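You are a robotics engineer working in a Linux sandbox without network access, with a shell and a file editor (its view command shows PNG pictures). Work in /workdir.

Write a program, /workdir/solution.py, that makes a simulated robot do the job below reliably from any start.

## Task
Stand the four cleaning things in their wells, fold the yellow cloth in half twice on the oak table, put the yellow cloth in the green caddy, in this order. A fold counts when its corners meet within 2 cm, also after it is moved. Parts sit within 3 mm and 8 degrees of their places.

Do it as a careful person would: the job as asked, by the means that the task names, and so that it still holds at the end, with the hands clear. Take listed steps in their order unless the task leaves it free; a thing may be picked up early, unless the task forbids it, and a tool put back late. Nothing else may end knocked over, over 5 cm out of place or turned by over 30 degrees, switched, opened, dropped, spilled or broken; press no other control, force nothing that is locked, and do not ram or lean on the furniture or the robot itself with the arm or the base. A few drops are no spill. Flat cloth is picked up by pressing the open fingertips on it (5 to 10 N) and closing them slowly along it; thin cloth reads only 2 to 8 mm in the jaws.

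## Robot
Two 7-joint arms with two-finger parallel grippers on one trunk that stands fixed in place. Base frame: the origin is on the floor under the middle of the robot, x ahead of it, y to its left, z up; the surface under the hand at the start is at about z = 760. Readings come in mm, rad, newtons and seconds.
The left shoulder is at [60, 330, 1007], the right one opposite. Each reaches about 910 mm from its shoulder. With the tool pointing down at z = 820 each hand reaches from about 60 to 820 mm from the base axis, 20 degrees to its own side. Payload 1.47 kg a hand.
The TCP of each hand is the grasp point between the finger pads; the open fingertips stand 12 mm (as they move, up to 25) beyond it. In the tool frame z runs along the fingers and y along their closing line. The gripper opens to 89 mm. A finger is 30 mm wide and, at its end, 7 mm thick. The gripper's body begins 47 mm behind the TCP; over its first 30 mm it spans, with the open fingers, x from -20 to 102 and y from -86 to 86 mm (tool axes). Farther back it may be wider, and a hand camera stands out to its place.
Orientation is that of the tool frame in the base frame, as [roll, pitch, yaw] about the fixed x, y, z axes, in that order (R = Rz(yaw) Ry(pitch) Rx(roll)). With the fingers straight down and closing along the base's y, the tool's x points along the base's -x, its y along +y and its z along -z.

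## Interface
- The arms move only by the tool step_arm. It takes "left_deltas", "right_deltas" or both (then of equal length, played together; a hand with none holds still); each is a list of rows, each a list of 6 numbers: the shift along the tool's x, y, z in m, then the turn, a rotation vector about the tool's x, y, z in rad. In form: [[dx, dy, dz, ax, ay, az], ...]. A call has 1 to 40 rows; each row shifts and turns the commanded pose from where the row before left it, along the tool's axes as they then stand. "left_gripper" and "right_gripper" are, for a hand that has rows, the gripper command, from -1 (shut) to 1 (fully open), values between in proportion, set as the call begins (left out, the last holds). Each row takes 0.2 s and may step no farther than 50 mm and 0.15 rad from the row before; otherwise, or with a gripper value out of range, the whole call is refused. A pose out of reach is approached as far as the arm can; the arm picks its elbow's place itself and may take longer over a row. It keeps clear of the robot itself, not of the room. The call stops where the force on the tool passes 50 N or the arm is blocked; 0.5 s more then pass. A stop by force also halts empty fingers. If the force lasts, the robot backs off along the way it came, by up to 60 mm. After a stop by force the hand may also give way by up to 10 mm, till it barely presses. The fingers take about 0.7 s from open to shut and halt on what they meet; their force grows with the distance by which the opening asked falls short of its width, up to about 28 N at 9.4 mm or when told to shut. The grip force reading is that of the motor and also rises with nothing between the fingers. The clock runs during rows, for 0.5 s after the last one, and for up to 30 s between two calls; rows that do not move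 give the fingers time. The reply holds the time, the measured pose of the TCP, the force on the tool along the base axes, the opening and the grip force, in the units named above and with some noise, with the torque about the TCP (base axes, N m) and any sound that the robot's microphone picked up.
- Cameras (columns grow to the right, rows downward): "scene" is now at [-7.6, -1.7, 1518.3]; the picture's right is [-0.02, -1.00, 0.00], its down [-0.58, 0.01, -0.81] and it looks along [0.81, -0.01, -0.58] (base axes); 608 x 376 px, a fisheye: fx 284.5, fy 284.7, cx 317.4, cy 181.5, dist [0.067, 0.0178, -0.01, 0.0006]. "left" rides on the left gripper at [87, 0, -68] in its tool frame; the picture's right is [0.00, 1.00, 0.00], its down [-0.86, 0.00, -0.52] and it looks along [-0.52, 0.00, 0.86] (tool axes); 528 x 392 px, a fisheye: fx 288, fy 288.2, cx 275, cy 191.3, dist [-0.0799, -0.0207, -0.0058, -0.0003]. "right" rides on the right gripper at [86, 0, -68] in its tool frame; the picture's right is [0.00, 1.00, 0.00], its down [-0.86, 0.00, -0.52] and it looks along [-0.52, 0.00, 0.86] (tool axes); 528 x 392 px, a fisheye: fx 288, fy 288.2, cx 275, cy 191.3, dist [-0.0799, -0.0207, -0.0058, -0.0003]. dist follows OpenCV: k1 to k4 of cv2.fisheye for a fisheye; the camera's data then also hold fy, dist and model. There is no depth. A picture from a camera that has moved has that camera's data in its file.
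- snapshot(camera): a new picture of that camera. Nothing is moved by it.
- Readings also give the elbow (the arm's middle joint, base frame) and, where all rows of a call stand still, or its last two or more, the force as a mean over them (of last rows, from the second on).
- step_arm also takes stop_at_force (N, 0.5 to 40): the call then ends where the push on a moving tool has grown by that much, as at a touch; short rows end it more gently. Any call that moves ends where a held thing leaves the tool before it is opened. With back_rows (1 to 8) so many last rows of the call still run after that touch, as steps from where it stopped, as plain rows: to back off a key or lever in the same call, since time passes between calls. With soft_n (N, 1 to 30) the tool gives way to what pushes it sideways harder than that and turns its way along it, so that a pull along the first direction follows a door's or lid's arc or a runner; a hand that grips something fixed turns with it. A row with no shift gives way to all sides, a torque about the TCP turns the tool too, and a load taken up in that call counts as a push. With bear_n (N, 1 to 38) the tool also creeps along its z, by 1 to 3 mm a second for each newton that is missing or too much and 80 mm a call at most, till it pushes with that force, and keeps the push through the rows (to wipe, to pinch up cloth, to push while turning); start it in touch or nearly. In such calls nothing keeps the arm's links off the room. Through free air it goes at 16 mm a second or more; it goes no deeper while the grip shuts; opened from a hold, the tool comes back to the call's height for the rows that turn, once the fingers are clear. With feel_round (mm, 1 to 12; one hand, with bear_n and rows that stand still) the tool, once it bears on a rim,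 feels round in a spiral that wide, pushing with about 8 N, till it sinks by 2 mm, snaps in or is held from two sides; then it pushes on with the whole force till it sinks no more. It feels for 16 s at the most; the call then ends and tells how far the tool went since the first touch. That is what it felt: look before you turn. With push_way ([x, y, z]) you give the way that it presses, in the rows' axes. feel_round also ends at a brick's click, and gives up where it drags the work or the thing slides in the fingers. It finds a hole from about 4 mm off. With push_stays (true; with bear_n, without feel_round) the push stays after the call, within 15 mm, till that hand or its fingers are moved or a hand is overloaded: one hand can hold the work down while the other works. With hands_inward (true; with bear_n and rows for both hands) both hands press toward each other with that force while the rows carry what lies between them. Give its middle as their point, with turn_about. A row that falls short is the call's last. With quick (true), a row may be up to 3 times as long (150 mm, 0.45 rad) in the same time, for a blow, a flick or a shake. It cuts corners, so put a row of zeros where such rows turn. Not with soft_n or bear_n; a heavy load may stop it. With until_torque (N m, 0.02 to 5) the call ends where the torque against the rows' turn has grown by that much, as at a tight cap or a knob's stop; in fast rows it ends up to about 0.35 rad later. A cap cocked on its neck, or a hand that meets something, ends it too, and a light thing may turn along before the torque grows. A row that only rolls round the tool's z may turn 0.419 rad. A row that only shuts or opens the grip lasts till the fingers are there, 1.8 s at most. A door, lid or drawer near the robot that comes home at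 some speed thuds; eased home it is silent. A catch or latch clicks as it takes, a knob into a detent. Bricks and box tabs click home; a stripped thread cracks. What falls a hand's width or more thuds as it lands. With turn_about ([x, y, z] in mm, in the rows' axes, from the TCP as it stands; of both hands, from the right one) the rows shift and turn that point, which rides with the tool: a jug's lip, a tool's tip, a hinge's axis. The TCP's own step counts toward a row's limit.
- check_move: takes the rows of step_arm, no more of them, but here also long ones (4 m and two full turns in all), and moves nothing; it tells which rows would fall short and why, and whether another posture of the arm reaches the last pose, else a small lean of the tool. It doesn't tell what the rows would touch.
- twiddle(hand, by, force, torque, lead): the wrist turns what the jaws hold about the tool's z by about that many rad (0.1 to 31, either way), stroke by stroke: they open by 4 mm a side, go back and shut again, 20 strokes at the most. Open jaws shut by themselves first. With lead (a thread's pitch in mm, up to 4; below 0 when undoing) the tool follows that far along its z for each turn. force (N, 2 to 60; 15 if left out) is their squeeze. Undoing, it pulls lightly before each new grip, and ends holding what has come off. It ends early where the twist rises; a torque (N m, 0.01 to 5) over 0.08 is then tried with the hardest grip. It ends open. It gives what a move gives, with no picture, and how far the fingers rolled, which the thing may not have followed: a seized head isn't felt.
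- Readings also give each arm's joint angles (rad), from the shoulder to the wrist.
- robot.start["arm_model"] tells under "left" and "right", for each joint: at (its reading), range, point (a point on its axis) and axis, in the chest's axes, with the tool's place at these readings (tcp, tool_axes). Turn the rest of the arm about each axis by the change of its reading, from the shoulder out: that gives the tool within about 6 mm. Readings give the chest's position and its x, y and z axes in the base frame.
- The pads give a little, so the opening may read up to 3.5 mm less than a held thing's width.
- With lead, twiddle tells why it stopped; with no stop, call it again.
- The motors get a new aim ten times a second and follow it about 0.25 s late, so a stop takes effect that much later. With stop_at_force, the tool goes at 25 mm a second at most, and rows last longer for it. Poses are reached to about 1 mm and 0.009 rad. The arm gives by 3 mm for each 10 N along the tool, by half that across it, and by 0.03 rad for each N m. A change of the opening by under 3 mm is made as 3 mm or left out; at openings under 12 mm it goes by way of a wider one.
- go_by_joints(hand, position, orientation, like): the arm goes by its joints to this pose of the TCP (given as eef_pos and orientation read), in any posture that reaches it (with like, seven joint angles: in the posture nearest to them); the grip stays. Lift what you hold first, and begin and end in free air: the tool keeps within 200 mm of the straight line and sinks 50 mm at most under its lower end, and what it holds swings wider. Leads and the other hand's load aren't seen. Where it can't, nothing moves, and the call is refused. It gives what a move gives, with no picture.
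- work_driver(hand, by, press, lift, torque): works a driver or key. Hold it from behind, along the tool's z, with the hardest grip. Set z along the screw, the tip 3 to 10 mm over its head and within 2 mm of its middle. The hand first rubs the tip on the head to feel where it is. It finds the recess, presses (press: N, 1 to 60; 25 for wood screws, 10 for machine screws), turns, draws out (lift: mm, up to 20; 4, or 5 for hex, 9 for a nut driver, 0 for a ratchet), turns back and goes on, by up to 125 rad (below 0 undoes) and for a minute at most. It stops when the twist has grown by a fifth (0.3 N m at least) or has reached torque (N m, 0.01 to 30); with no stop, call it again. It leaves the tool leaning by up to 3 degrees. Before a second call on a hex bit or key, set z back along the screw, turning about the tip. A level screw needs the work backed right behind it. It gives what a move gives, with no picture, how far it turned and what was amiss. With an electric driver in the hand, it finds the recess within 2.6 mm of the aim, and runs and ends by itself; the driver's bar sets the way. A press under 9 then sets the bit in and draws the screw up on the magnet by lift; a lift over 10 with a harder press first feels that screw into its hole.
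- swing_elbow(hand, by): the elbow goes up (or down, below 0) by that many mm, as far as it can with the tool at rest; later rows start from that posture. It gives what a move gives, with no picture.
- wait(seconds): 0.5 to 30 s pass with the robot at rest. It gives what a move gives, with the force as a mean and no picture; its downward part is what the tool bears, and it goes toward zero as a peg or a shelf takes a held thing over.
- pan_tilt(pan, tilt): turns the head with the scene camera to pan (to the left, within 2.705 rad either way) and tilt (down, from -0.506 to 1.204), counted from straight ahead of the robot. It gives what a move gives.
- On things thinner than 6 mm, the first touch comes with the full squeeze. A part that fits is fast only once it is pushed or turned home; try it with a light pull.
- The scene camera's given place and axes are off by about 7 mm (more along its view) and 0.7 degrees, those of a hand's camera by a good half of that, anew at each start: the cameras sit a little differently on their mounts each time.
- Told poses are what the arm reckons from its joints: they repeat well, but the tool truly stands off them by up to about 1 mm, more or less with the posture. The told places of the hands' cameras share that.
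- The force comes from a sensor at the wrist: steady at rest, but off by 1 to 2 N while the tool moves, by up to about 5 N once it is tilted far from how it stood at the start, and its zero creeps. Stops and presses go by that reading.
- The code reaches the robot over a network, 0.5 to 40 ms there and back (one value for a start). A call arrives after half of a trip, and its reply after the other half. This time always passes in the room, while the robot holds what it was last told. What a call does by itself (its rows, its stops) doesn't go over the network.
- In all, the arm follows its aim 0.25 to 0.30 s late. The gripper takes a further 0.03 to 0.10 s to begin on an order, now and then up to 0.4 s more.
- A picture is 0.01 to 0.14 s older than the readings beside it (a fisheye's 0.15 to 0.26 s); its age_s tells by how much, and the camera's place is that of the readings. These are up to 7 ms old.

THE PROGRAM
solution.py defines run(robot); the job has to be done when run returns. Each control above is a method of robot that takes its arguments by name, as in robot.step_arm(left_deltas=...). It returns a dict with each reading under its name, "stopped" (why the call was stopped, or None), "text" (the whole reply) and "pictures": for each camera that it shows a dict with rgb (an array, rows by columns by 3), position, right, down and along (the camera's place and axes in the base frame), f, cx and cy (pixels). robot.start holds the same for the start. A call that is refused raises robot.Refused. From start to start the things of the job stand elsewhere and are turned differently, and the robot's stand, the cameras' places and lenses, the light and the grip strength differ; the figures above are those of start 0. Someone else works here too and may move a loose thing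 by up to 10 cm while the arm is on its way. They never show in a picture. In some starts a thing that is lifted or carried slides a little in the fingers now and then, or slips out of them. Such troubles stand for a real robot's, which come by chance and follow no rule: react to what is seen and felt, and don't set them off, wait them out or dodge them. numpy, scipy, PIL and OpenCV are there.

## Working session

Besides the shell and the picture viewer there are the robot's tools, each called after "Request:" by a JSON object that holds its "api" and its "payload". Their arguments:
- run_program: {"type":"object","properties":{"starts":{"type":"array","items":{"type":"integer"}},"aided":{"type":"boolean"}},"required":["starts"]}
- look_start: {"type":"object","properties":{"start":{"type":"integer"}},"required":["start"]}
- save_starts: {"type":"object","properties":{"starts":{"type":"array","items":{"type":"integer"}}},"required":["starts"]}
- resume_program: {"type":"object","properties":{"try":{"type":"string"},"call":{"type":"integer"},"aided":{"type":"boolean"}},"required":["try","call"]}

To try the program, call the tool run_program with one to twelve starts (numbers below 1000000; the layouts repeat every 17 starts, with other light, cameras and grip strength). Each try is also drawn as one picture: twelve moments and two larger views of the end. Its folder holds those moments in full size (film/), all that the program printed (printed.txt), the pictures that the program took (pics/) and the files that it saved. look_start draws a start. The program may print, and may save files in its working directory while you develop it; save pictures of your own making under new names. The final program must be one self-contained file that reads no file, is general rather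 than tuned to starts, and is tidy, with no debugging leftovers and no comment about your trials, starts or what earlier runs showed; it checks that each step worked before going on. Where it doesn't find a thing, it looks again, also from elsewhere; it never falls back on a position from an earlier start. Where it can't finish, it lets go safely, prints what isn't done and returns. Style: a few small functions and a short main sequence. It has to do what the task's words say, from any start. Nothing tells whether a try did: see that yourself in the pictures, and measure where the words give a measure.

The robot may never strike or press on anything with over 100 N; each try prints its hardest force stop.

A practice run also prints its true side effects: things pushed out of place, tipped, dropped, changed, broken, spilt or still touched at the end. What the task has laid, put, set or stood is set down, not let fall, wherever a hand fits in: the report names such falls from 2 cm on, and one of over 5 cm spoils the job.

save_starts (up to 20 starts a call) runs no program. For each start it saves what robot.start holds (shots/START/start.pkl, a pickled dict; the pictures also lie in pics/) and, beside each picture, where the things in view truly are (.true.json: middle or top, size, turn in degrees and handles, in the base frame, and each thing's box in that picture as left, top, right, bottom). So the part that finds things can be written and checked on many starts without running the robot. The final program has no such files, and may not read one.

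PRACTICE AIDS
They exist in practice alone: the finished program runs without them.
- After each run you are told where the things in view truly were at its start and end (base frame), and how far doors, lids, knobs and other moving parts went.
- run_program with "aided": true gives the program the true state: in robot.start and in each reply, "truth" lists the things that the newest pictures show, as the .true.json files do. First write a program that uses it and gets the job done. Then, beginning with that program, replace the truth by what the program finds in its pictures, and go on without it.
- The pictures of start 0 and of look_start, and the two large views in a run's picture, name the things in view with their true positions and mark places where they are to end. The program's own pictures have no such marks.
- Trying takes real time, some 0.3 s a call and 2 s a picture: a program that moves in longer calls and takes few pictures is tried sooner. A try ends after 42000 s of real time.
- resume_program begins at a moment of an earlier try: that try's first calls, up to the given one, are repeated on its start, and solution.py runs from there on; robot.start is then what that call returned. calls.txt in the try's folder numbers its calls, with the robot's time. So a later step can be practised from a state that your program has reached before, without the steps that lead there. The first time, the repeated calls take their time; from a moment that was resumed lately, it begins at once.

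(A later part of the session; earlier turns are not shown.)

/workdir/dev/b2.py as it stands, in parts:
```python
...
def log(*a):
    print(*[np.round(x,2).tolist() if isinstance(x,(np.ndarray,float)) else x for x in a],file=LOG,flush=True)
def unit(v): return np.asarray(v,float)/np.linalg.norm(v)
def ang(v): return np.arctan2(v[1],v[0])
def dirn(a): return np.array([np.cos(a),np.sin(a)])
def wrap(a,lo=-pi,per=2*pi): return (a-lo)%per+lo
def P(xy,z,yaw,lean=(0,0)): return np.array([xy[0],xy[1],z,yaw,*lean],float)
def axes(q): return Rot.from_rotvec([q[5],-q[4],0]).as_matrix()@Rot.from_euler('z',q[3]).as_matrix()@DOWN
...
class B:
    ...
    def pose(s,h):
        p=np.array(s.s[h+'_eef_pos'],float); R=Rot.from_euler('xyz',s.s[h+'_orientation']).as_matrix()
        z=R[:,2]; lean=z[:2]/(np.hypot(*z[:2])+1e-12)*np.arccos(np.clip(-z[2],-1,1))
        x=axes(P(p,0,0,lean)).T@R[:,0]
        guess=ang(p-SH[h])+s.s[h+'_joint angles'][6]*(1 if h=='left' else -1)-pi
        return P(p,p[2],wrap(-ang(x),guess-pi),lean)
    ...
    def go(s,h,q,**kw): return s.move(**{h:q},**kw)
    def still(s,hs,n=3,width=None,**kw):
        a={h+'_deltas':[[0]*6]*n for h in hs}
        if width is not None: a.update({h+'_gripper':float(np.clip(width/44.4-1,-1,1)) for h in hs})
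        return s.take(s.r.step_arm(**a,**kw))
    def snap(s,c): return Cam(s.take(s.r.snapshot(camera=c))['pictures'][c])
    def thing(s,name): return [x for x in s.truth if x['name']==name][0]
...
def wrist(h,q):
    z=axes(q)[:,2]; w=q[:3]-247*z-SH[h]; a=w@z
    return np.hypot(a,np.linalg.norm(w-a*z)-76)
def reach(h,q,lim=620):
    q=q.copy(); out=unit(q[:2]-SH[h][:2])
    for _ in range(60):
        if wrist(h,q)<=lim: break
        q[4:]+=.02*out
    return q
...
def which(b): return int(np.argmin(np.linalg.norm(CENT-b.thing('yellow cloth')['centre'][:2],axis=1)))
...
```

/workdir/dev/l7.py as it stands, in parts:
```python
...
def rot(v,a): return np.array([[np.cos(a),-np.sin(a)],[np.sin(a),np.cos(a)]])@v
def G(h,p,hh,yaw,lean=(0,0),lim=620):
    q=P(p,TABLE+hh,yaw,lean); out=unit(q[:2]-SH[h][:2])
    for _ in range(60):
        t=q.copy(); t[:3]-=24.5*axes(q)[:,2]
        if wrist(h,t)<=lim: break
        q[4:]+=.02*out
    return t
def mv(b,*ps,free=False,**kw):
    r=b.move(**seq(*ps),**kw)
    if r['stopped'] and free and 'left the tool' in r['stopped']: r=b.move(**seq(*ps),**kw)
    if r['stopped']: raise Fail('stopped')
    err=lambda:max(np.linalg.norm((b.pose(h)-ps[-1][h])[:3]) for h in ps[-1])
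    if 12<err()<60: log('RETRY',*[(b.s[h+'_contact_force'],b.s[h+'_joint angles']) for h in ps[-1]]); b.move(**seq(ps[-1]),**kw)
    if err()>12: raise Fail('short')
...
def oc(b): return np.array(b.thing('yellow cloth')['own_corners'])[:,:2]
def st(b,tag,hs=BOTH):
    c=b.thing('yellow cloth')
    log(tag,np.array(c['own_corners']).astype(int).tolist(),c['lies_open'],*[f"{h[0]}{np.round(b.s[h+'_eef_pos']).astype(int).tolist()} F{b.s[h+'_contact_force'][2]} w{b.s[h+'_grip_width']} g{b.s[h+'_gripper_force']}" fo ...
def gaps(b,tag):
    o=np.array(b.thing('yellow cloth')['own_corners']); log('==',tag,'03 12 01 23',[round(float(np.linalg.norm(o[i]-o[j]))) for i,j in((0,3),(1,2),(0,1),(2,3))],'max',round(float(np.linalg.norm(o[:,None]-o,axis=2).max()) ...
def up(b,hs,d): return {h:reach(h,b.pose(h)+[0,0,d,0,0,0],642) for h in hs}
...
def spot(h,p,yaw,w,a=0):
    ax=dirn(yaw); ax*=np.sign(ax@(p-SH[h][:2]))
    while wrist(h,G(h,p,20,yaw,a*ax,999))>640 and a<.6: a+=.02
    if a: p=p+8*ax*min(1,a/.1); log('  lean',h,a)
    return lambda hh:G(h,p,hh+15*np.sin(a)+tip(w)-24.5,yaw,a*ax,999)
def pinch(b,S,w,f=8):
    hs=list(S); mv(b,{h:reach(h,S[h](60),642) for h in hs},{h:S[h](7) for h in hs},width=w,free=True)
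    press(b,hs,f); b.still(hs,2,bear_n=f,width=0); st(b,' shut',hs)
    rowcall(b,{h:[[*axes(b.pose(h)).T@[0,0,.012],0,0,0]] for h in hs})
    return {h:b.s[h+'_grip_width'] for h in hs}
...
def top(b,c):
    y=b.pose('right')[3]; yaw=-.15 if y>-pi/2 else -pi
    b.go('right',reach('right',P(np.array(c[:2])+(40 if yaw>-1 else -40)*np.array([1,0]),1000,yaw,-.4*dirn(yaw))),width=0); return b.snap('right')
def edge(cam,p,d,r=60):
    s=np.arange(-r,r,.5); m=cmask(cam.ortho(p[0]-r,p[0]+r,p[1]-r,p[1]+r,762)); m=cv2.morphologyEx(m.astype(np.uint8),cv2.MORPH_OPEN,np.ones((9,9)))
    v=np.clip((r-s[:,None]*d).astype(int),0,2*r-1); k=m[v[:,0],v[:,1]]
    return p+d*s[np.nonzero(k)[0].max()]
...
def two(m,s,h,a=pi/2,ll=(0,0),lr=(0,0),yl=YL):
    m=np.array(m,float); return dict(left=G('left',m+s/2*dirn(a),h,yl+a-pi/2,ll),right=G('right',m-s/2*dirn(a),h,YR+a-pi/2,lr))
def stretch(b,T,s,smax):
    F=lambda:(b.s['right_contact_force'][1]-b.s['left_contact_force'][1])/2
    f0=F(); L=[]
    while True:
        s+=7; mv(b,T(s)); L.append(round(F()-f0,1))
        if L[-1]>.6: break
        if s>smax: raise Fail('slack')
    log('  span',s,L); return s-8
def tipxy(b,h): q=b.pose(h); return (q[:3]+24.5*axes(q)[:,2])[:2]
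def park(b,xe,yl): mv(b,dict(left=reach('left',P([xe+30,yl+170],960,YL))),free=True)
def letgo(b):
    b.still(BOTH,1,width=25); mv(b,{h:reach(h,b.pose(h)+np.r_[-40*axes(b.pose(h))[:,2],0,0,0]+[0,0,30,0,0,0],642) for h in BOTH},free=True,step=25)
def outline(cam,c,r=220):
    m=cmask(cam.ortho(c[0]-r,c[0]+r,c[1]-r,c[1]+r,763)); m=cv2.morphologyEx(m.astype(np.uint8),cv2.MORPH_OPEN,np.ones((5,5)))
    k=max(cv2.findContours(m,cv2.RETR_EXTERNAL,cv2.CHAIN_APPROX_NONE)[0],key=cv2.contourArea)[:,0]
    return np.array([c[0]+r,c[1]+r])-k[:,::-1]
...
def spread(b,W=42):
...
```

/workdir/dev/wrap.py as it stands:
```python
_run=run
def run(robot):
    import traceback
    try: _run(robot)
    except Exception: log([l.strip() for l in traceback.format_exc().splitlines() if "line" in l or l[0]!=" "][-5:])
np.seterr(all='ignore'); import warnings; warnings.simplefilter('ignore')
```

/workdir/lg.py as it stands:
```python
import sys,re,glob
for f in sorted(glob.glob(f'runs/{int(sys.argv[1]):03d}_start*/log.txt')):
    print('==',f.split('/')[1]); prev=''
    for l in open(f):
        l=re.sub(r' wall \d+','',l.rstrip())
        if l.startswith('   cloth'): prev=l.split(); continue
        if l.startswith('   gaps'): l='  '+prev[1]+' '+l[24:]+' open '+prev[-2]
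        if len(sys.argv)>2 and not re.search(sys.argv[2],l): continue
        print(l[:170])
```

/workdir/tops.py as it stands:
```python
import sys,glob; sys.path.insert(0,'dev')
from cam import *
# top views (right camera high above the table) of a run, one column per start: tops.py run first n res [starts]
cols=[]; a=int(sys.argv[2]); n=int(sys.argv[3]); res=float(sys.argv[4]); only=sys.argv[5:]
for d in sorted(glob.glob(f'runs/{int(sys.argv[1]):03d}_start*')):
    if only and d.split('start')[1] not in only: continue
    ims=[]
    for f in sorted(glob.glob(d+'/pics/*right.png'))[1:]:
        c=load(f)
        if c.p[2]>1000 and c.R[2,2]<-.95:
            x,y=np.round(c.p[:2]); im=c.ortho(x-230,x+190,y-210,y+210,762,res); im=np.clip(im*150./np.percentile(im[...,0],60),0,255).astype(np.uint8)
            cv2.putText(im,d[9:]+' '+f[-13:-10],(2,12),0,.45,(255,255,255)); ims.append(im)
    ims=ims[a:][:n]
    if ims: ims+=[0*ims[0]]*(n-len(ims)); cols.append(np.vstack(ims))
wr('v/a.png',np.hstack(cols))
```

View /workdir/v/a.png

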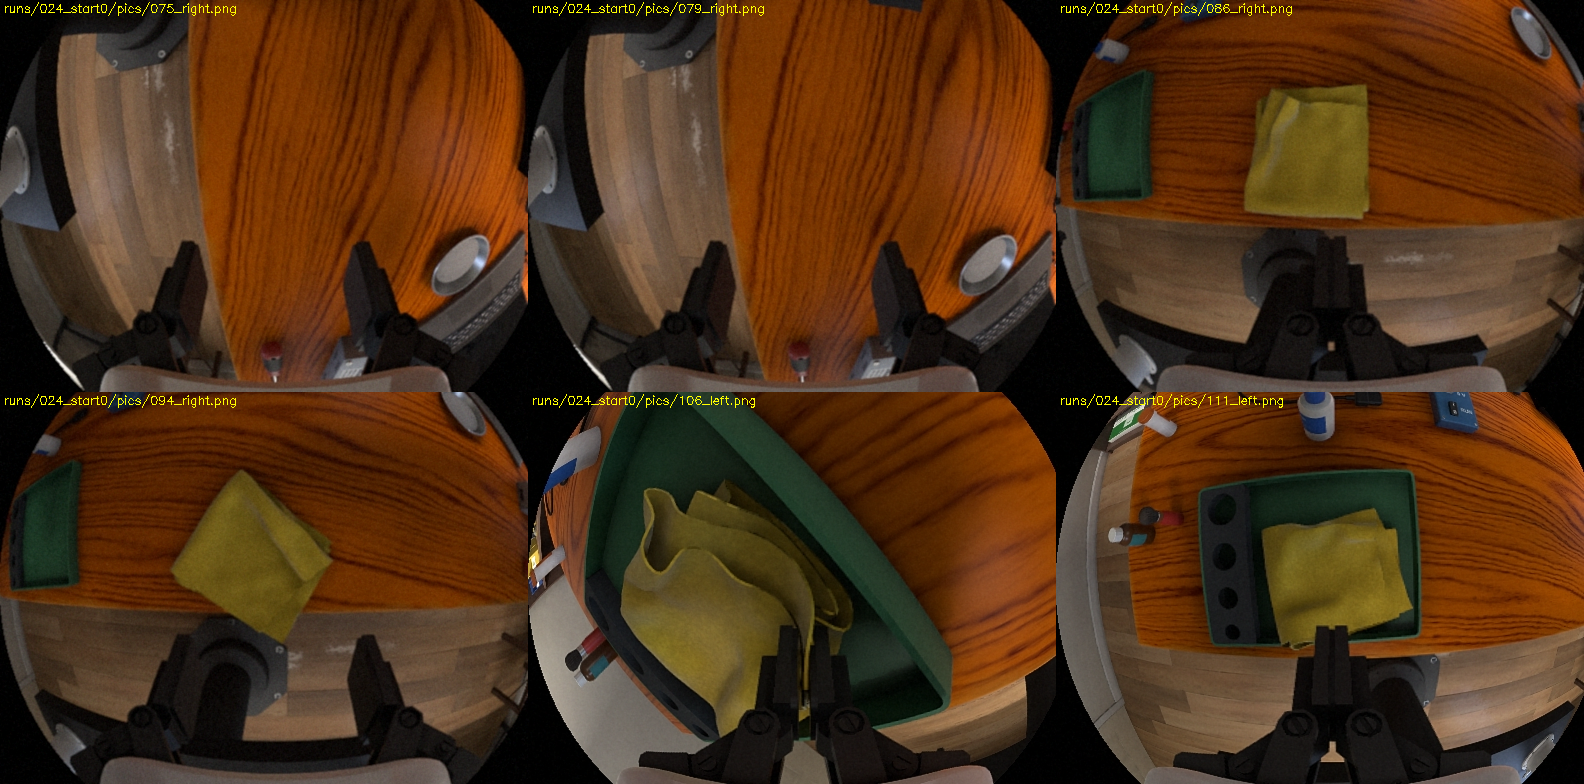

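```bash
cd /workdir
cat > dev/e22.py <<'E'
def Q(p,R,near):
    z=R[:,2]; lean=z[:2]/(np.hypot(*z[:2])+1e-12)*np.arccos(np.clip(-z[2],-1,1))
    x=axes(P(p,0,0,lean)).T@R[:,0]; t=np.array(p,float)-24.5*z
    return P(t,t[2],wrap(-ang(x),near-pi),lean)
def fold1(b,xe,y,yl,W):
    park(b,xe,yl); cam=top(b,[xe+150,y]); o=gaps(b,'FLAT'); S={}; E={}
    for h,i,sg in(('left',0,-1),('right',1,1)):
        e=rot(unit(o[0]-o[1]),-pi/2); n=rot(e,sg*pi/2); p=edge(cam,o[i]+145*e,-n,40)+9*n
        S[h]=spot(h,p,YL+ang(e),W); E[h]=e
    w=pinch(b,S,W); o2=oc(b); legs=[(o2[i]-tipxy(b,h))@e for h,i in(('left',0),('left',3),('right',1),('right',2))]; log('== legs',W,w,np.array(legs))
    b.snap('left'); b.snap('right')
    H=160; m=np.array([xe+170,y])
    mv(b,two(m,252,H),step=25); s=stretch(b,lambda s:two(m,s,H),252,300)+3; gaps(b,'hang1'); b.snap('left'); b.snap('right'); b.snap('scene')
    L=lambda dx,h:two([xe+45+dx,y],s,h)
    mv(b,L(150,160),L(125,112),L(68,50),L(0,8),step=25); letgo(b)
    park(b,xe,yl); return top(b,[xe+90,y])
def box(cam,c,e):
    O=outline(cam,c).astype(np.float32); (cx,cy),(w,h),a=cv2.minAreaRect(O); a=ang(e)+wrap(np.radians(a)-ang(e),-pi/4,pi/2); e=dirn(a)
    u=O@e; v=O@rot(e,pi/2); log('  box',np.array([cx,cy,np.ptp(u),np.ptp(v),np.degrees(a)])); return np.array([cx,cy]),e,np.ptp(u),np.ptp(v)
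def slide(b,c,yaw,way,w=76,h='right'):
    mv(b,{h:G(h,c,70,yaw)},{h:G(h,c,-1,yaw)},width=w,free=True); b.still([h],5,bear_n=4); q=b.pose(h)
    b.go(h,[P(p,q[2],yaw+t) for p,t in way],step=20,bear_n=4); mv(b,up(b,[h],70),free=True)
def turn_strip(b,cam,xe,y,yl,ov):
    gaps(b,'FOLD1'); c,e,L,Wd=box(cam,[xe+90,y],dirn(-pi/2)); t=-ang(e); yg=yl-85
    slide(b,c,-pi+ang(e)+pi/2,[([xe+125,y],.2*t),([xe+155,y],.45*t),([xe+155,y],t),([xe+L/2-ov,yg],t)])
    for i in range(3):
        cam=top(b,[xe+90,yg]); gaps(b,'TURNED'); c,e,L,Wd=box(cam,[xe+115,yg],dirn(0)); over=xe-(c[0]-L/2)
        if abs(over-ov)<3 and abs(ang(e))<.04 or i==2: return c,e,L,Wd,over
        slide(b,c,-pi/2+ang(e),[(c+[over-ov,0],-ang(e))])
def scoop(b,xe,y,az=0,W=50):
    h='left'; p=.35; R0=axes(P([0,0],0,YL+az,pi/2*dirn(az))); x=xe-4-15*abs(az)+W/2*np.sin(p); z=-26+W/2*np.cos(p)
    def F(k,z,pitch,y=y): return {h:Q([x+k,y,TABLE+z],Rot.from_rotvec([0,pitch,0]).as_matrix()@R0,YL)}
    mv(b,dict(right=P([xe+150,y-330],1000,-pi),left=reach(h,P([xe-20,y+60],960,YL))),width=W)
    mv(b,F(-50,120,.45),F(-50,z,p),F(0,z,p),step=30); b.snap(h); mv(b,F(0,z+24,p),step=12); b.snap(h); b.still([h],1,width=0); st(b,' face',[h]); b.snap(h)
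    return F,x
def fold2(b,cam,xe,y,yl,cc,hz,ov):
    c,e,L,Wd,over=turn_strip(b,cam,xe,y,yl,ov); h='left'; PF=1.5; t0=50
    yg=c[1]+Wd/2-t0-L/2*e[1]; az=np.clip((yg+140)/400,-.35,0); F,x=scoop(b,xe,yg,az); s0=over-7-15*abs(az)
    d=0
    while d<100 and wrist(h,F(280-2*s0-cc-d,hz,PF)[h])>625: d+=5
    log('depth',s0,'az',az,'pull',d)
    if d: mv(b,F(-d/2,35,.55),F(-d-15,55,.7),step=20)
    mv(b,F(-d-(20 if d else 0),85,1.0),F(-d+10,120,1.3),F(-d+60,125,PF),step=20); gaps(b,'mid')
    b.snap(h); b.snap('scene')
    o=oc(b); Fc=(o[1]+o[2])/2; k=Fc[0]-s0-cc-x; yg=Fc[1]-t0; log('goal',x+k,yg)
    mv(b,F(k-55,100,PF,yg),F(k-15,55,PF,yg),F(k,hz,PF,yg),step=15); gaps(b,'laid2'); b.snap(h)
    b.still([h],1,width=36); mv(b,F(k+8,hz+45,PF-.1,yg),free=True,step=12)
    mv(b,dict(left=reach('left',P([xe+30,yl+250],960,YL))),free=True); cam=top(b,[Fc[0]-72,yl-85]); gaps(b,'FOLD2'); return cam
def transfer(b,cam,xe,yl):
    o=oc(b); c=np.array(b.thing('yellow cloth')['centre'][:2]); c,e,L,Wd=box(cam,c,dirn(0)); u=rot(e,pi/4); t=o[np.argmax(o@u)]; c=t-100*u
    turn=pi-ang(u); h='right'; yg=yl-105
    slide(b,c,YR+ang(e),[([max(c[0],xe+110),yg],.2),([xe+110,yg],turn),([xe+63,yg],turn)],70)
    top(b,[xe+40,yg]); o=gaps(b,'EDGE')
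    F,x=scoop(b,xe,o.mean(0)[1]); h='left'; yaw=YL
    mv(b,F(5,60,.7),F(35,150,1.2),F(55,240,1.4),step=25); mv(b,{h:G(h,[xe+60,yg+110],280,yaw,(0,0),630)},step=25); gaps(b,'hang3'); b.snap(h); b.snap('scene')
    tr=[x for x in b.truth if x['name']=='green caddy' and 'top' in x][0]; c=np.array(tr['top'][:2]); a=np.radians(tr['yaw'])
    g=min((dirn(a+pi/4),dirn(a-pi/4)),key=lambda g:g[0]-.1*g[1]); yaw=YL+ang(-g)
    L=lambda k,z,t=0:{h:G(h,c+k*g,z+4,yaw,-t*g,640)}
    mv(b,L(-92,280),L(-92,180),step=30); b.snap('scene'); mv(b,L(-55,148),L(15,78,.2),L(62,8,.4),step=20); gaps(b,'laid3'); b.snap(h)
    b.still([h],1,width=22); mv(b,L(72,25,.5),L(72,90,.4),free=True,step=15); b.go(h,reach(h,P(c-[40,0],1000,-pi,(.4,0))),width=0); b.snap(h); gaps(b,'MOVED')
def run(robot):
    b=B(robot); k=which(b); robot.pan_tilt(pan=-.1,tilt=.85); xe,y,yl=spread(b)
    cam=fold1(b,xe,y,yl,72)
    cam=fold2(b,cam,xe,y,yl,8,20,29); transfer(b,cam,xe,yl)
E
cat dev/b2.py dev/cam.py dev/l7.py dev/e22.py dev/wrap.py > solution.py; python -m py_compile solution.py
```

```text
(no output)
```

Request:
{"api": "run_program", "payload": {"starts": [0,4,11,5,2], "aided": true}}

```text
start 0: the program ran to its end; ended at 196 s after 116 calls; force stops 0; side effects: none; picture: runs/025_start0/film.png
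truly, at the start (base frame, mm): green caddy middle [556.0, 246.0, 773.0], turned -87.0 degrees; screen spray middle [718.0, 230.0, 818.0], turned 180.0 degrees; alcohol bottle middle [601.0, 478.0, 805.0], turned -126.0 degrees; swab tube middle [761.0, 455.0, 804.0], turned 131.0 degrees; lens brush middle [615.0, 419.0, 805.0], turned -114.0 degrees; yellow cloth middle [586.0, -190.0, 775.0], its own corners [[614.0, -122.0, 767.0], [551.0, -170.0, 761.0], [543.0, -313.0, 761.0], [700.0, -167.0, 762.0]], 27% lying open; green caddy top [557.0, 217.0, 764.0], turned -87.0 degrees; fan tester switch middle [755.0, 58.0, 788.0], turned to -9.0 degrees (shut -9.0, open 9.0); fan tester middle [791.0, 50.0, 776.0], turned -90.0 degrees; mains connector middle [765.0, 173.0, 767.0], turned 0.0 degrees; fan tester battery middle [832.0, 50.0, 771.0], turned -90.0 degrees
truly, at the end (base frame, mm): green caddy middle [556.0, 246.0, 773.0], turned -87.0 degrees; screen spray middle [718.0, 230.0, 818.0], turned 180.0 degrees; alcohol bottle middle [601.0, 478.0, 805.0], turned -126.0 degrees; swab tube middle [761.0, 455.0, 804.0], turned 131.0 degrees; lens brush middle [615.0, 419.0, 805.0], turned -114.0 degrees; yellow cloth middle [551.0, 209.0, 769.0], its own corners [[496.0, 194.0, 772.0], [500.0, 126.0, 765.0], [497.0, 132.0, 766.0], [493.0, 136.0, 772.0]], 24% lying open; oak table top [970.0, -320.0, 760.0], turned -90.0 degrees; green caddy top [557.0, 217.0, 764.0], turned -87.0 degrees; cover screw middle [615.0, -638.0, 799.0], turned -94.0 degrees; cover screw middle [655.0, -641.0, 799.0], turned -94.0 degrees; parts dish middle [765.0, -490.0, 770.0], turned -90.0 degrees; brick cover middle [630.0, -715.0, 797.0], turned -94.0 degrees; grey power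 brick middle [630.0, -715.0, 777.0], turned -94.0 degrees; cross screwdriver middle [505.0, -730.0, 775.0], turned -88.0 degrees; mains connector middle [765.0, 173.0, 767.0], turned 0.0 degrees; fan tester switch middle [755.0, 58.0, 788.0], turned to -9.0 degrees (shut -9.0, open 9.0)
truly, parts that move: fan tester switch turns from -9 (shut) to 9 (open) degrees: -9 at the start, -9 to -9 on the way, -9 at the end; current dial turns from 0 (shut) to 240 (open) degrees: -0 at the start, -0 to -0 on the way, -0 at the end; quiet fan rotor turns from 0 (shut) to 360 (open) degrees: 0 at the start, 0 to 0 on the way, 0 at the end; blower rotor turns from 0 (shut) to 360 (open) degrees: 0 at the start, 0 to 0 on the way, 0 at the end; load switch turns from -9 (shut) to 9 (open) degrees: -9 at the start, -9 to -9 on the way, -9 at the end

start 4: the program ran to its end; ended at 184 s after 116 calls; force stops 0; side effects: none; picture: runs/025_start4/film.png
truly, at the start (base frame, mm): green caddy middle [454.0, 161.0, 773.0], turned -90.0 degrees; screen spray middle [701.0, 235.0, 818.0], turned 43.0 degrees; alcohol bottle middle [397.0, 371.0, 805.0], turned -63.0 degrees; swab tube middle [456.0, 377.0, 804.0], turned -136.0 degrees; lens brush middle [696.0, 388.0, 805.0], turned -99.0 degrees; yellow cloth middle [473.0, -270.0, 777.0], its own corners [[504.0, -208.0, 761.0], [432.0, -256.0, 761.0], [405.0, -385.0, 761.0], [579.0, -250.0, 761.0]], 27% lying open; green caddy top [454.0, 132.0, 764.0], turned -90.0 degrees; mains connector middle [665.0, 123.0, 767.0], turned 0.0 degrees; fan tester switch middle [655.0, 8.0, 788.0], turned to -9.0 degrees (shut -9.0, open 9.0); fan tester middle [690.0, 0.0, 776.0], turned -90.0 degrees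; load switch middle [779.0, 131.0, 818.0], turned to -9.0 degrees (shut -9.0, open 9.0)
truly, at the end (base frame, mm): green caddy middle [454.0, 161.0, 773.0], turned -90.0 degrees; screen spray middle [701.0, 235.0, 818.0], turned 43.0 degrees; alcohol bottle middle [397.0, 371.0, 805.0], turned -63.0 degrees; swab tube middle [456.0, 377.0, 804.0], turned -136.0 degrees; lens brush middle [696.0, 388.0, 805.0], turned -99.0 degrees; yellow cloth middle [451.0, 124.0, 769.0], its own corners [[392.0, 71.0, 782.0], [390.0, 43.0, 765.0], [385.0, 47.0, 766.0], [386.0, 69.0, 774.0]], 26% lying open; oak table top [870.0, -370.0, 760.0], turned -90.0 degrees; green caddy top [454.0, 132.0, 764.0], turned -90.0 degrees; cover screw middle [515.0, -688.0, 799.0], turned -94.0 degrees; cover screw middle [555.0, -691.0, 799.0], turned -94.0 degrees; parts dish middle [665.0, -540.0, 770.0], turned -90.0 degrees; mains connector middle [665.0, 123.0, 767.0], turned 0.0 degrees; brick cover middle [530.0, -765.0, 797.0], turned -94.0 degrees; fan tester switch middle [655.0, 8.0, 788.0], turned to -9.0 degrees (shut -9.0, open 9.0); grey power brick middle [530.0, -765.0, 777.0], turned -94.0 degrees; cross screwdriver middle [405.0, -780.0, 775.0], turned -88.0 degrees
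truly, parts that move: fan tester switch turns from -9 (shut) to 9 (open) degrees: -9 at the start, -9 to -9 on the way, -9 at the end; load switch turns from -9 (shut) to 9 (open) degrees: -9 at the start, -9 to -9 on the way, -9 at the end; current dial turns from 0 (shut) to 240 (open) degrees: -0 at the start, -0 to -0 on the way, -0 at the end; quiet fan rotor turns from 0 (shut) to 360 (open) degrees: 0 at the start, 0 to 0 on the way, 0 at the end; blower rotor turns from 0 (shut) to 360 (open) degrees: 0 at the start, 0 to 0 on the way, 0 at the end

start 11: the program ran to its end; ended at 161 s after 98 calls; force stops 0; side effects: none; picture: runs/025_start11/film.png
truly, at the start (base frame, mm): green caddy middle [575.0, 162.0, 773.0], turned 114.0 degrees; screen spray middle [506.0, 408.0, 818.0], turned -118.0 degrees; alcohol bottle middle [600.0, 359.0, 805.0], turned -151.0 degrees; swab tube middle [781.0, 446.0, 804.0], turned 82.0 degrees; lens brush middle [683.0, 392.0, 805.0], turned -90.0 degrees; yellow cloth middle [594.0, -161.0, 776.0], its own corners [[600.0, -96.0, 771.0], [562.0, -157.0, 761.0], [595.0, -280.0, 761.0], [678.0, -93.0, 761.0]], 25% lying open; green caddy top [563.0, 188.0, 764.0], turned 114.0 degrees
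truly, at the end (base frame, mm): green caddy middle [575.0, 162.0, 773.0], turned 114.0 degrees; screen spray middle [506.0, 408.0, 818.0], turned -118.0 degrees; yellow cloth middle [502.0, -211.0, 765.0], its own corners [[424.0, -205.0, 784.0], [409.0, -207.0, 754.0], [401.0, -207.0, 754.0], [406.0, -219.0, 764.0]], 25% lying open; cover screw middle [615.0, -688.0, 799.0], turned -94.0 degrees; cover screw middle [655.0, -691.0, 799.0], turned -94.0 degrees; parts dish middle [765.0, -540.0, 770.0], turned -90.0 degrees; brick cover middle [630.0, -765.0, 797.0], turned -94.0 degrees; grey power brick middle [630.0, -765.0, 777.0], turned -94.0 degrees; cross screwdriver middle [505.0, -780.0, 775.0], turned -88.0 degrees; cover screw middle [605.0, -840.0, 799.0], turned -94.0 degrees; cover screw middle [644.0, -842.0, 799.0], turned -94.0 degrees; laptop middle [891.0, -689.0, 768.0], turned -138.0 degrees; base cover middle [891.0, -319.0, 800.0], turned -94.0 degrees; power brick middle [891.0, -325.0, 780.0], turned -94.0 degrees; fan tester switch middle [755.0, 8.0, 788.0], turned to -9.0 degrees (shut -9.0, open 9.0)
truly, parts that move: fan tester switch turns from -9 (shut) to 9 (open) degrees: -9 at the start, -9 to -9 on the way, -9 at the end; current dial turns from 0 (shut) to 240 (open) degrees: -0 at the start, -0 to -0 on the way, -0 at the end; load switch turns from -9 (shut) to 9 (open) degrees: -9 at the start, -9 to -9 on the way, -9 at the end

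start 5: the program ran to its end; ended at 174 s after 108 calls; force stops 0; side effects: none; picture: runs/025_start5/film.png
truly, at the start (base frame, mm): green caddy middle [532.0, 247.0, 773.0], turned -172.0 degrees; screen spray middle [577.0, 442.0, 818.0], turned 170.0 degrees; alcohol bottle middle [724.0, 472.0, 805.0], turned -3.0 degrees; swab tube middle [482.0, 467.0, 804.0], turned 84.0 degrees; lens brush middle [716.0, 394.0, 805.0], turned -84.0 degrees; yellow cloth middle [547.0, -99.0, 777.0], its own corners [[581.0, -36.0, 768.0], [516.0, -81.0, 761.0], [515.0, -222.0, 761.0], [649.0, -79.0, 762.0]], 25% lying open; green caddy top [503.0, 243.0, 764.0], turned -172.0 degrees; fan tester switch middle [705.0, 58.0, 788.0], turned to -9.0 degrees (shut -9.0, open 9.0); fan tester middle [741.0, 50.0, 776.0], turned -90.0 degrees; mains connector middle [715.0, 173.0, 767.0], turned 0.0 degrees; fan tester battery middle [782.0, 50.0, 771.0], turned -90.0 degrees; current dial middle [827.0, 123.0, 825.0], turned to -0.0 degrees (shut 0.0, open 240.0)
truly, at the end (base frame, mm): green caddy middle [532.0, 247.0, 773.0], turned -172.0 degrees; screen spray middle [577.0, 442.0, 818.0], turned 170.0 degrees; alcohol bottle middle [724.0, 472.0, 805.0], turned -3.0 degrees; swab tube middle [482.0, 467.0, 804.0], turned 84.0 degrees; lens brush middle [716.0, 394.0, 805.0], turned -84.0 degrees; yellow cloth middle [499.0, 238.0, 769.0], its own corners [[444.0, 290.0, 779.0], [442.0, 303.0, 765.0], [419.0, 303.0, 765.0], [440.0, 290.0, 777.0]], 26% lying open; oak table top [920.0, -320.0, 760.0], turned -90.0 degrees; green caddy top [503.0, 243.0, 764.0], turned -172.0 degrees; cover screw middle [565.0, -638.0, 799.0], turned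 -94.0 degrees; cover screw middle [605.0, -641.0, 799.0], turned -94.0 degrees; parts dish middle [715.0, -490.0, 770.0], turned -90.0 degrees; brick cover middle [580.0, -715.0, 797.0], turned -94.0 degrees; grey power brick middle [580.0, -715.0, 777.0], turned -94.0 degrees; cross screwdriver middle [455.0, -730.0, 775.0], turned -88.0 degrees; mains connector middle [715.0, 173.0, 767.0], turned 0.0 degrees; cover screw middle [555.0, -790.0, 799.0], turned -94.0 degrees
truly, parts that move: fan tester switch turns from -9 (shut) to 9 (open) degrees: -9 at the start, -9 to -9 on the way, -9 at the end; current dial turns from 0 (shut) to 240 (open) degrees: -0 at the start, -0 to -0 on the way, -0 at the end; blower rotor turns from 0 (shut) to 360 (open) degrees: 0 at the start, 0 to 0 on the way, 0 at the end; load switch turns from -9 (shut) to 9 (open) degrees: -9 at the start, -9 to -9 on the way, -9 at the end

start 2: the program ran to its end; ended at 33 s after 18 calls; force stops 0; side effects: none; picture: runs/025_start2/film.png
truly, at the start (base frame, mm): green caddy middle [591.0, 18.0, 773.0], turned -105.0 degrees; screen spray middle [544.0, 333.0, 818.0], turned 149.0 degrees; alcohol bottle middle [539.0, 224.0, 805.0], turned -149.0 degrees; swab tube middle [726.0, 286.0, 804.0], turned 84.0 degrees; lens brush middle [788.0, 270.0, 805.0], turned -53.0 degrees; yellow cloth middle [547.0, -363.0, 775.0], its own corners [[544.0, -278.0, 767.0], [511.0, -359.0, 761.0], [529.0, -490.0, 761.0], [638.0, -295.0, 761.0]], 29% lying open; green caddy top [584.0, -10.0, 764.0], turned -105.0 degrees
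truly, at the end (base frame, mm): green caddy middle [591.0, 18.0, 773.0], turned -105.0 degrees; screen spray middle [544.0, 333.0, 818.0], turned 149.0 degrees; alcohol bottle middle [539.0, 224.0, 805.0], turned -149.0 degrees; swab tube middle [726.0, 286.0, 804.0], turned 84.0 degrees; lens brush middle [788.0, 270.0, 805.0], turned -53.0 degrees; yellow cloth middle [547.0, -349.0, 771.0], its own corners [[540.0, -269.0, 761.0], [509.0, -357.0, 761.0], [531.0, -486.0, 761.0], [646.0, -263.0, 761.0]], 35% lying open; green caddy top [584.0, -10.0, 764.0], turned -105.0 degrees; fan tester switch middle [755.0, -92.0, 788.0], turned to -9.0 degrees (shut -9.0, open 9.0); cover screw middle [615.0, -788.0, 799.0], turned -94.0 degrees; fan tester middle [790.0, -100.0, 776.0], turned -90.0 degrees; cover screw middle [655.0, -791.0, 799.0], turned -94.0 degrees; parts dish middle [765.0, -640.0, 770.0], turned -90.0 degrees; fan tester battery middle [832.0, -100.0, 771.0], turned -90.0 degrees; cross screwdriver middle [505.0, -880.0, 775.0], turned -88.0 degrees; brick cover middle [630.0, -865.0, 797.0], turned -94.0 degrees; cross screwdriver middle [953.0, -311.0, 773.0], turned -29.0 degrees
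truly, parts that move: fan tester switch turns from -9 (shut) to 9 (open) degrees: -9 at the start, -9 to -9 on the way, -9 at the end; current dial turns from 0 (shut) to 240 (open) degrees: -0 at the start, -0 to -0 on the way, -0 at the end
```

```bash
cd /workdir; python lg.py 25 'legs|FOLD|TURNED|box|depth|face|mid|goal|EDGE|MOVED|SHORT|STOP|File' | sed 's/03 12 01 23 //; s/, / /g' | cut -c1-150
```

```text
== 025_start0
== legs 72 {'left': 4.0 'right': 4.0} [-116.17 117.79 -114.11 79.84]
== FOLD1 [13 9 291 294] max 299 open 0.45 top 784.0 [[561 -57 761] [592 -346 761] [596 -354 762] [573 -61 761]] t 106.3
  box [524.18 -204.29 305.44 133.63 -88.96]
== TURNED [50 8 292 294] max 299 open 0.44 top 778.0 [[416 -127 758] [705 -85 761] [712 -82 761] [418 -77 759]] t 119.0
  box [564.21 -144.03 301.35 132.08 -2.14]
== TURNED [41 8 291 293] max 298 open 0.45 top 778.0 [[408 -123 756] [695 -78 761] [702 -74 761] [409 -82 758]] t 130.6
  box [556.96 -140.9 300.45 131.15 0.25]
 face [[416 -120 790] [695 -78 761] [702 -74 761] [412 -84 776]] 0.45 l[416 -126 790] F-0.7 w8.5 g28.2 t 142.0
depth 21.27 az 0.0 pull 60
== mid [49 8 211 205] max 217 open 0.28 top 910.0 [[437 -120 903] [584 -69 761] [591 -65 761] [444 -72 903]] t 145.9
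goal 558.23 -117.0
== FOLD2 [48 10 43 6] max 48 open 0.24 top 787.0 [[589 -104 785] [585 -69 761] [594 -65 762] [594 -60 766]] t 156.1
  box [519.08 -125.61 152.97 136.64 -1.51]
== EDGE [50 10 45 10] max 50 open 0.25 top 786.0 [[434 -135 783] [412 -164 757] [403 -159 755] [398 -163 763]] t 169.4
 face [[451 -125 782] [422 -164 787] [412 -157 792] [410 -161 795]] 0.24 l[417 -155 791] F-0.5 w4.3 g27.6 t 178.4
== MOVED [58 7 68 8] max 68 open 0.24 top 789.0 [[496 194 772] [500 126 765] [497 132 766] [493 136 772]] t 195.9
== 025_start11
== legs 72 {'left': 4.0 'right': 4.0} [-116.5 116.52 -115.25 116.78]
== FOLD1 [11 7 290 293] max 297 open 0.43 top 785.0 [[556 -104 761] [594 -392 761] [598 -398 762] [567 -107 761]] t 86.1
  box [533.74 -245.91 310.3 135.58 -88.83]
== TURNED [37 7 292 294] max 298 open 0.46 top 778.0 [[423 -163 761] [714 -135 761] [719 -131 763] [425 -126 761]] t 97.4
  box [565.93 -196.72 306.89 134.73 -1.58]
== TURNED [32 7 291 293] max 297 open 0.46 top 776.0 [[417 -157 759] [707 -132 761] [712 -127 762] [419 -125 760]] t 107.3
  box [569.58 -187.32 309.21 136.91 -1.09]
== TURNED [32 6 287 291] max 293 open 0.47 top 776.0 [[411 -156 753] [697 -129 761] [702 -125 762] [411 -124 758]] t 116.9
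  box [548.4 -195.81 306.07 138.23 0.57]
 face [[411 -163 769] [697 -129 761] [702 -125 762] [412 -130 772]] 0.46 l[415 -175 791] F0.8 w2.7 g27.8 t 128.2
depth 31.2 az -0.1 pull 65
== mid [27 6 228 234] max 234 open 0.28 top 908.0 [[413 -170 903] [585 -123 761] [590 -119 762] [403 -145 901]] t 132.3
goal 548.3 -171.0
== FOLD2 [32 9 31 15] max 36 open 0.24 top 788.0 [[576 -140 785] [585 -123 761] [592 -118 762] [578 -115 765]] t 142.5
  box [523.0 -177.0 158.0 142.0 0.0]
== EDGE [30 8 34 16] max 38 open 0.25 top 785.0 [[424 -205 784] [409 -207 754] [401 -207 754] [406 -219 764]] t 155.1
SHORT left [-37.76 13.3 141.31 0.01 -0.36 0.0]
['File "solution.py" line 317 in run' 'File "solution.py" line 307 in transfer' 'File "solution.py" line 287 in scoop' 'File "solution.py" line 150 in
== 025_start2
SHORT right [0.7 0.05 -7.6 -0.0 0.0 -0.0]
SHORT right [-0.1 -0.35 -6.2 0.0 0.0 0.0]
SHORT left [-1.62 -1.15 20.91 -0.0 0.02 -0.03]
SHORT left [-2.52 -0.15 17.51 -0.0 0.02 -0.02]
['File "solution.py" line 244 in spread' 'File "solution.py" line 226 in hem' 'File "solution.py" line 176 in pinch' 'File "solution.py" line 150 in m
== 025_start4
== legs 72 {'left': 4.0 'right': 4.0} [-117.96 111.88 -115.89 85.63]
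== FOLD1 [7 8 292 293] max 300 open 0.47 top 776.0 [[496 -59 761] [492 -351 761] [493 -359 761] [496 -66 763]] t 100.5
  box [431.48 -206.11 305.32 137.18 -90.43]
== TURNED [9 8 295 295] max 302 open 0.48 top 776.0 [[311 -81 757] [606 -86 761] [613 -83 762] [318 -81 762]] t 111.6
  box [462.39 -145.45 305.84 139.0 0.46]
== TURNED [9 8 295 295] max 302 open 0.46 top 776.0 [[310 -79 757] [605 -86 761] [612 -83 762] [317 -79 762]] t 121.1
  box [459.14 -141.25 307.01 138.76 -0.65]
 face [[317 -85 778] [605 -86 761] [612 -83 762] [326 -79 786]] 0.46 l[318 -120 790] F0.0 w2.5 g28.0 t 130.4
depth 22.36 az 0.0 pull 0
== mid [15 8 230 221] max 235 open 0.31 top 906.0 [[386 -85 906] [564 -82 761] [571 -79 762] [399 -80 900]] t 133.2
goal 537.14 -130.5
== FOLD2 [8 8 18 11] max 18 open 0.25 top 785.0 [[571 -90 775] [564 -82 761] [571 -79 762] [573 -89 767]] t 144.5
  box [492.69 -141.82 152.56 146.16 -3.74]
== EDGE [9 6 22 16] max 24 open 0.25 top 785.0 [[307 -155 772] [309 -165 752] [304 -163 750] [306 -154 763]] t 158.7
 face [[318 -156 790] [318 -165 788] [312 -164 791] [317 -154 790]] 0.24 l[317 -158 789] F0.0 w4.4 g27.9 t 167.0
== MOVED [10 6 33 23] max 33 open 0.26 top 789.0 [[392 71 782] [390 43 765] [385 47 766] [386 69 774]] t 184.4
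== 025_start5
== legs 72 {'left': 3.7 'right': 4.0} [-116.27 105.09 -113.79 112.58]
== FOLD1 [21 31 290 277] max 294 open 0.46 top 778.0 [[546 -61 764] [515 -349 761] [545 -355 761] [542 -78 775]] t 87.2
  box [479.5 -207.0 314.0 137.0 -90.0]
== TURNED [21 30 292 280] max 297 open 0.44 top 776.0 [[371 -78 763] [660 -118 761] [668 -89 761] [388 -82 775]] t 98.3
  box [522.5 -150.5 315.0 139.0 0.0]
== TURNED [23 30 291 279] max 296 open 0.46 top 776.0 [[365 -76 760] [654 -114 761] [661 -85 761] [382 -80 775]] t 107.4
  box [513.0 -146.5 314.0 139.0 0.0]
 face [[369 -79 779] [654 -114 761] [661 -85 761] [390 -77 784]] 0.45 l[367 -127 790] F-1.8 w2.5 g27.2 t 118.6
depth 22.0 az 0.0 pull 10
== mid [20 30 220 204] max 223 open 0.28 top 900.0 [[429 -78 900] [596 -111 761] [603 -82 761] [440 -78 883]] t 122.3
goal 569.5 -146.5
== FOLD2 [14 31 20 22] max 31 open 0.25 top 784.0 [[598 -99 777] [596 -111 761] [605 -81 761] [591 -97 765]] t 132.8
  box [526.43 -146.9 160.84 152.12 -3.77]
== EDGE [14 30 20 22] max 30 open 0.25 top 785.0 [[367 -154 776] [377 -145 761] [353 -161 752] [371 -159 764]] t 146.2
 face [[376 -153 787] [386 -145 781] [360 -162 791] [375 -156 787]] 0.25 l[366 -154 790] F-2.2 w4.3 g26.7 t 154.3
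== MOVED [4 23 19 27] max 31 open 0.26 top 788.0 [[444 290 779] [442 303 765] [419 303 765] [440 290 777]] t 173.9
```

```bash
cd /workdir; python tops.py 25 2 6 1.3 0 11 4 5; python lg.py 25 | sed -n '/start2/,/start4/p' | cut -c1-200
```

```text
== 025_start2
xe 435 yl -158.55
heap [[544, -278, 767], [511, -359, 761], [529, -490, 761], [638, -295, 761]] 0.29 l[400, 330, 1050] F-0.1 w0.0 g23.0 r[527, -363, 1000] F-0.4 w0.0 g22.4 t 8.7
lobe [536.18, -315.29] [-23.0, 101.45]
SHORT right [0.7, 0.05, -7.6, -0.0, 0.0, -0.0]
 dragged [[540, -271, 761], [511, -358, 761], [529, -490, 761], [643, -284, 761]] 0.32 r[514, -214, 784] F2.7 w0.0 g22.6 t 14.4
lobe [538.08, -330.19] [-28.0, 90.45]
SHORT right [-0.1, -0.35, -6.2, 0.0, 0.0, 0.0]
 dragged [[540, -269, 761], [509, -357, 761], [531, -486, 761], [646, -263, 761]] 0.35 r[509, -239, 790] F0.1 w0.0 g22.6 t 22.4
  lean left 0.6
  hem left [616.65, -265.15] 174.36
SHORT left [-1.62, -1.15, 20.91, -0.0, 0.02, -0.03]
RETRY ([2.0, -1.3, 2.2], [0.674, 1.382, 0.12, 0.45, 0.463, 0.979, -1.192])
SHORT left [-2.52, -0.15, 17.51, -0.0, 0.02, -0.02]
['File "solution.py", line 244, in spread', 'File "solution.py", line 226, in hem', 'File "solution.py", line 176, in pinch', 'File "solution.py", line 150, in mv', '<run
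== 025_start4
```

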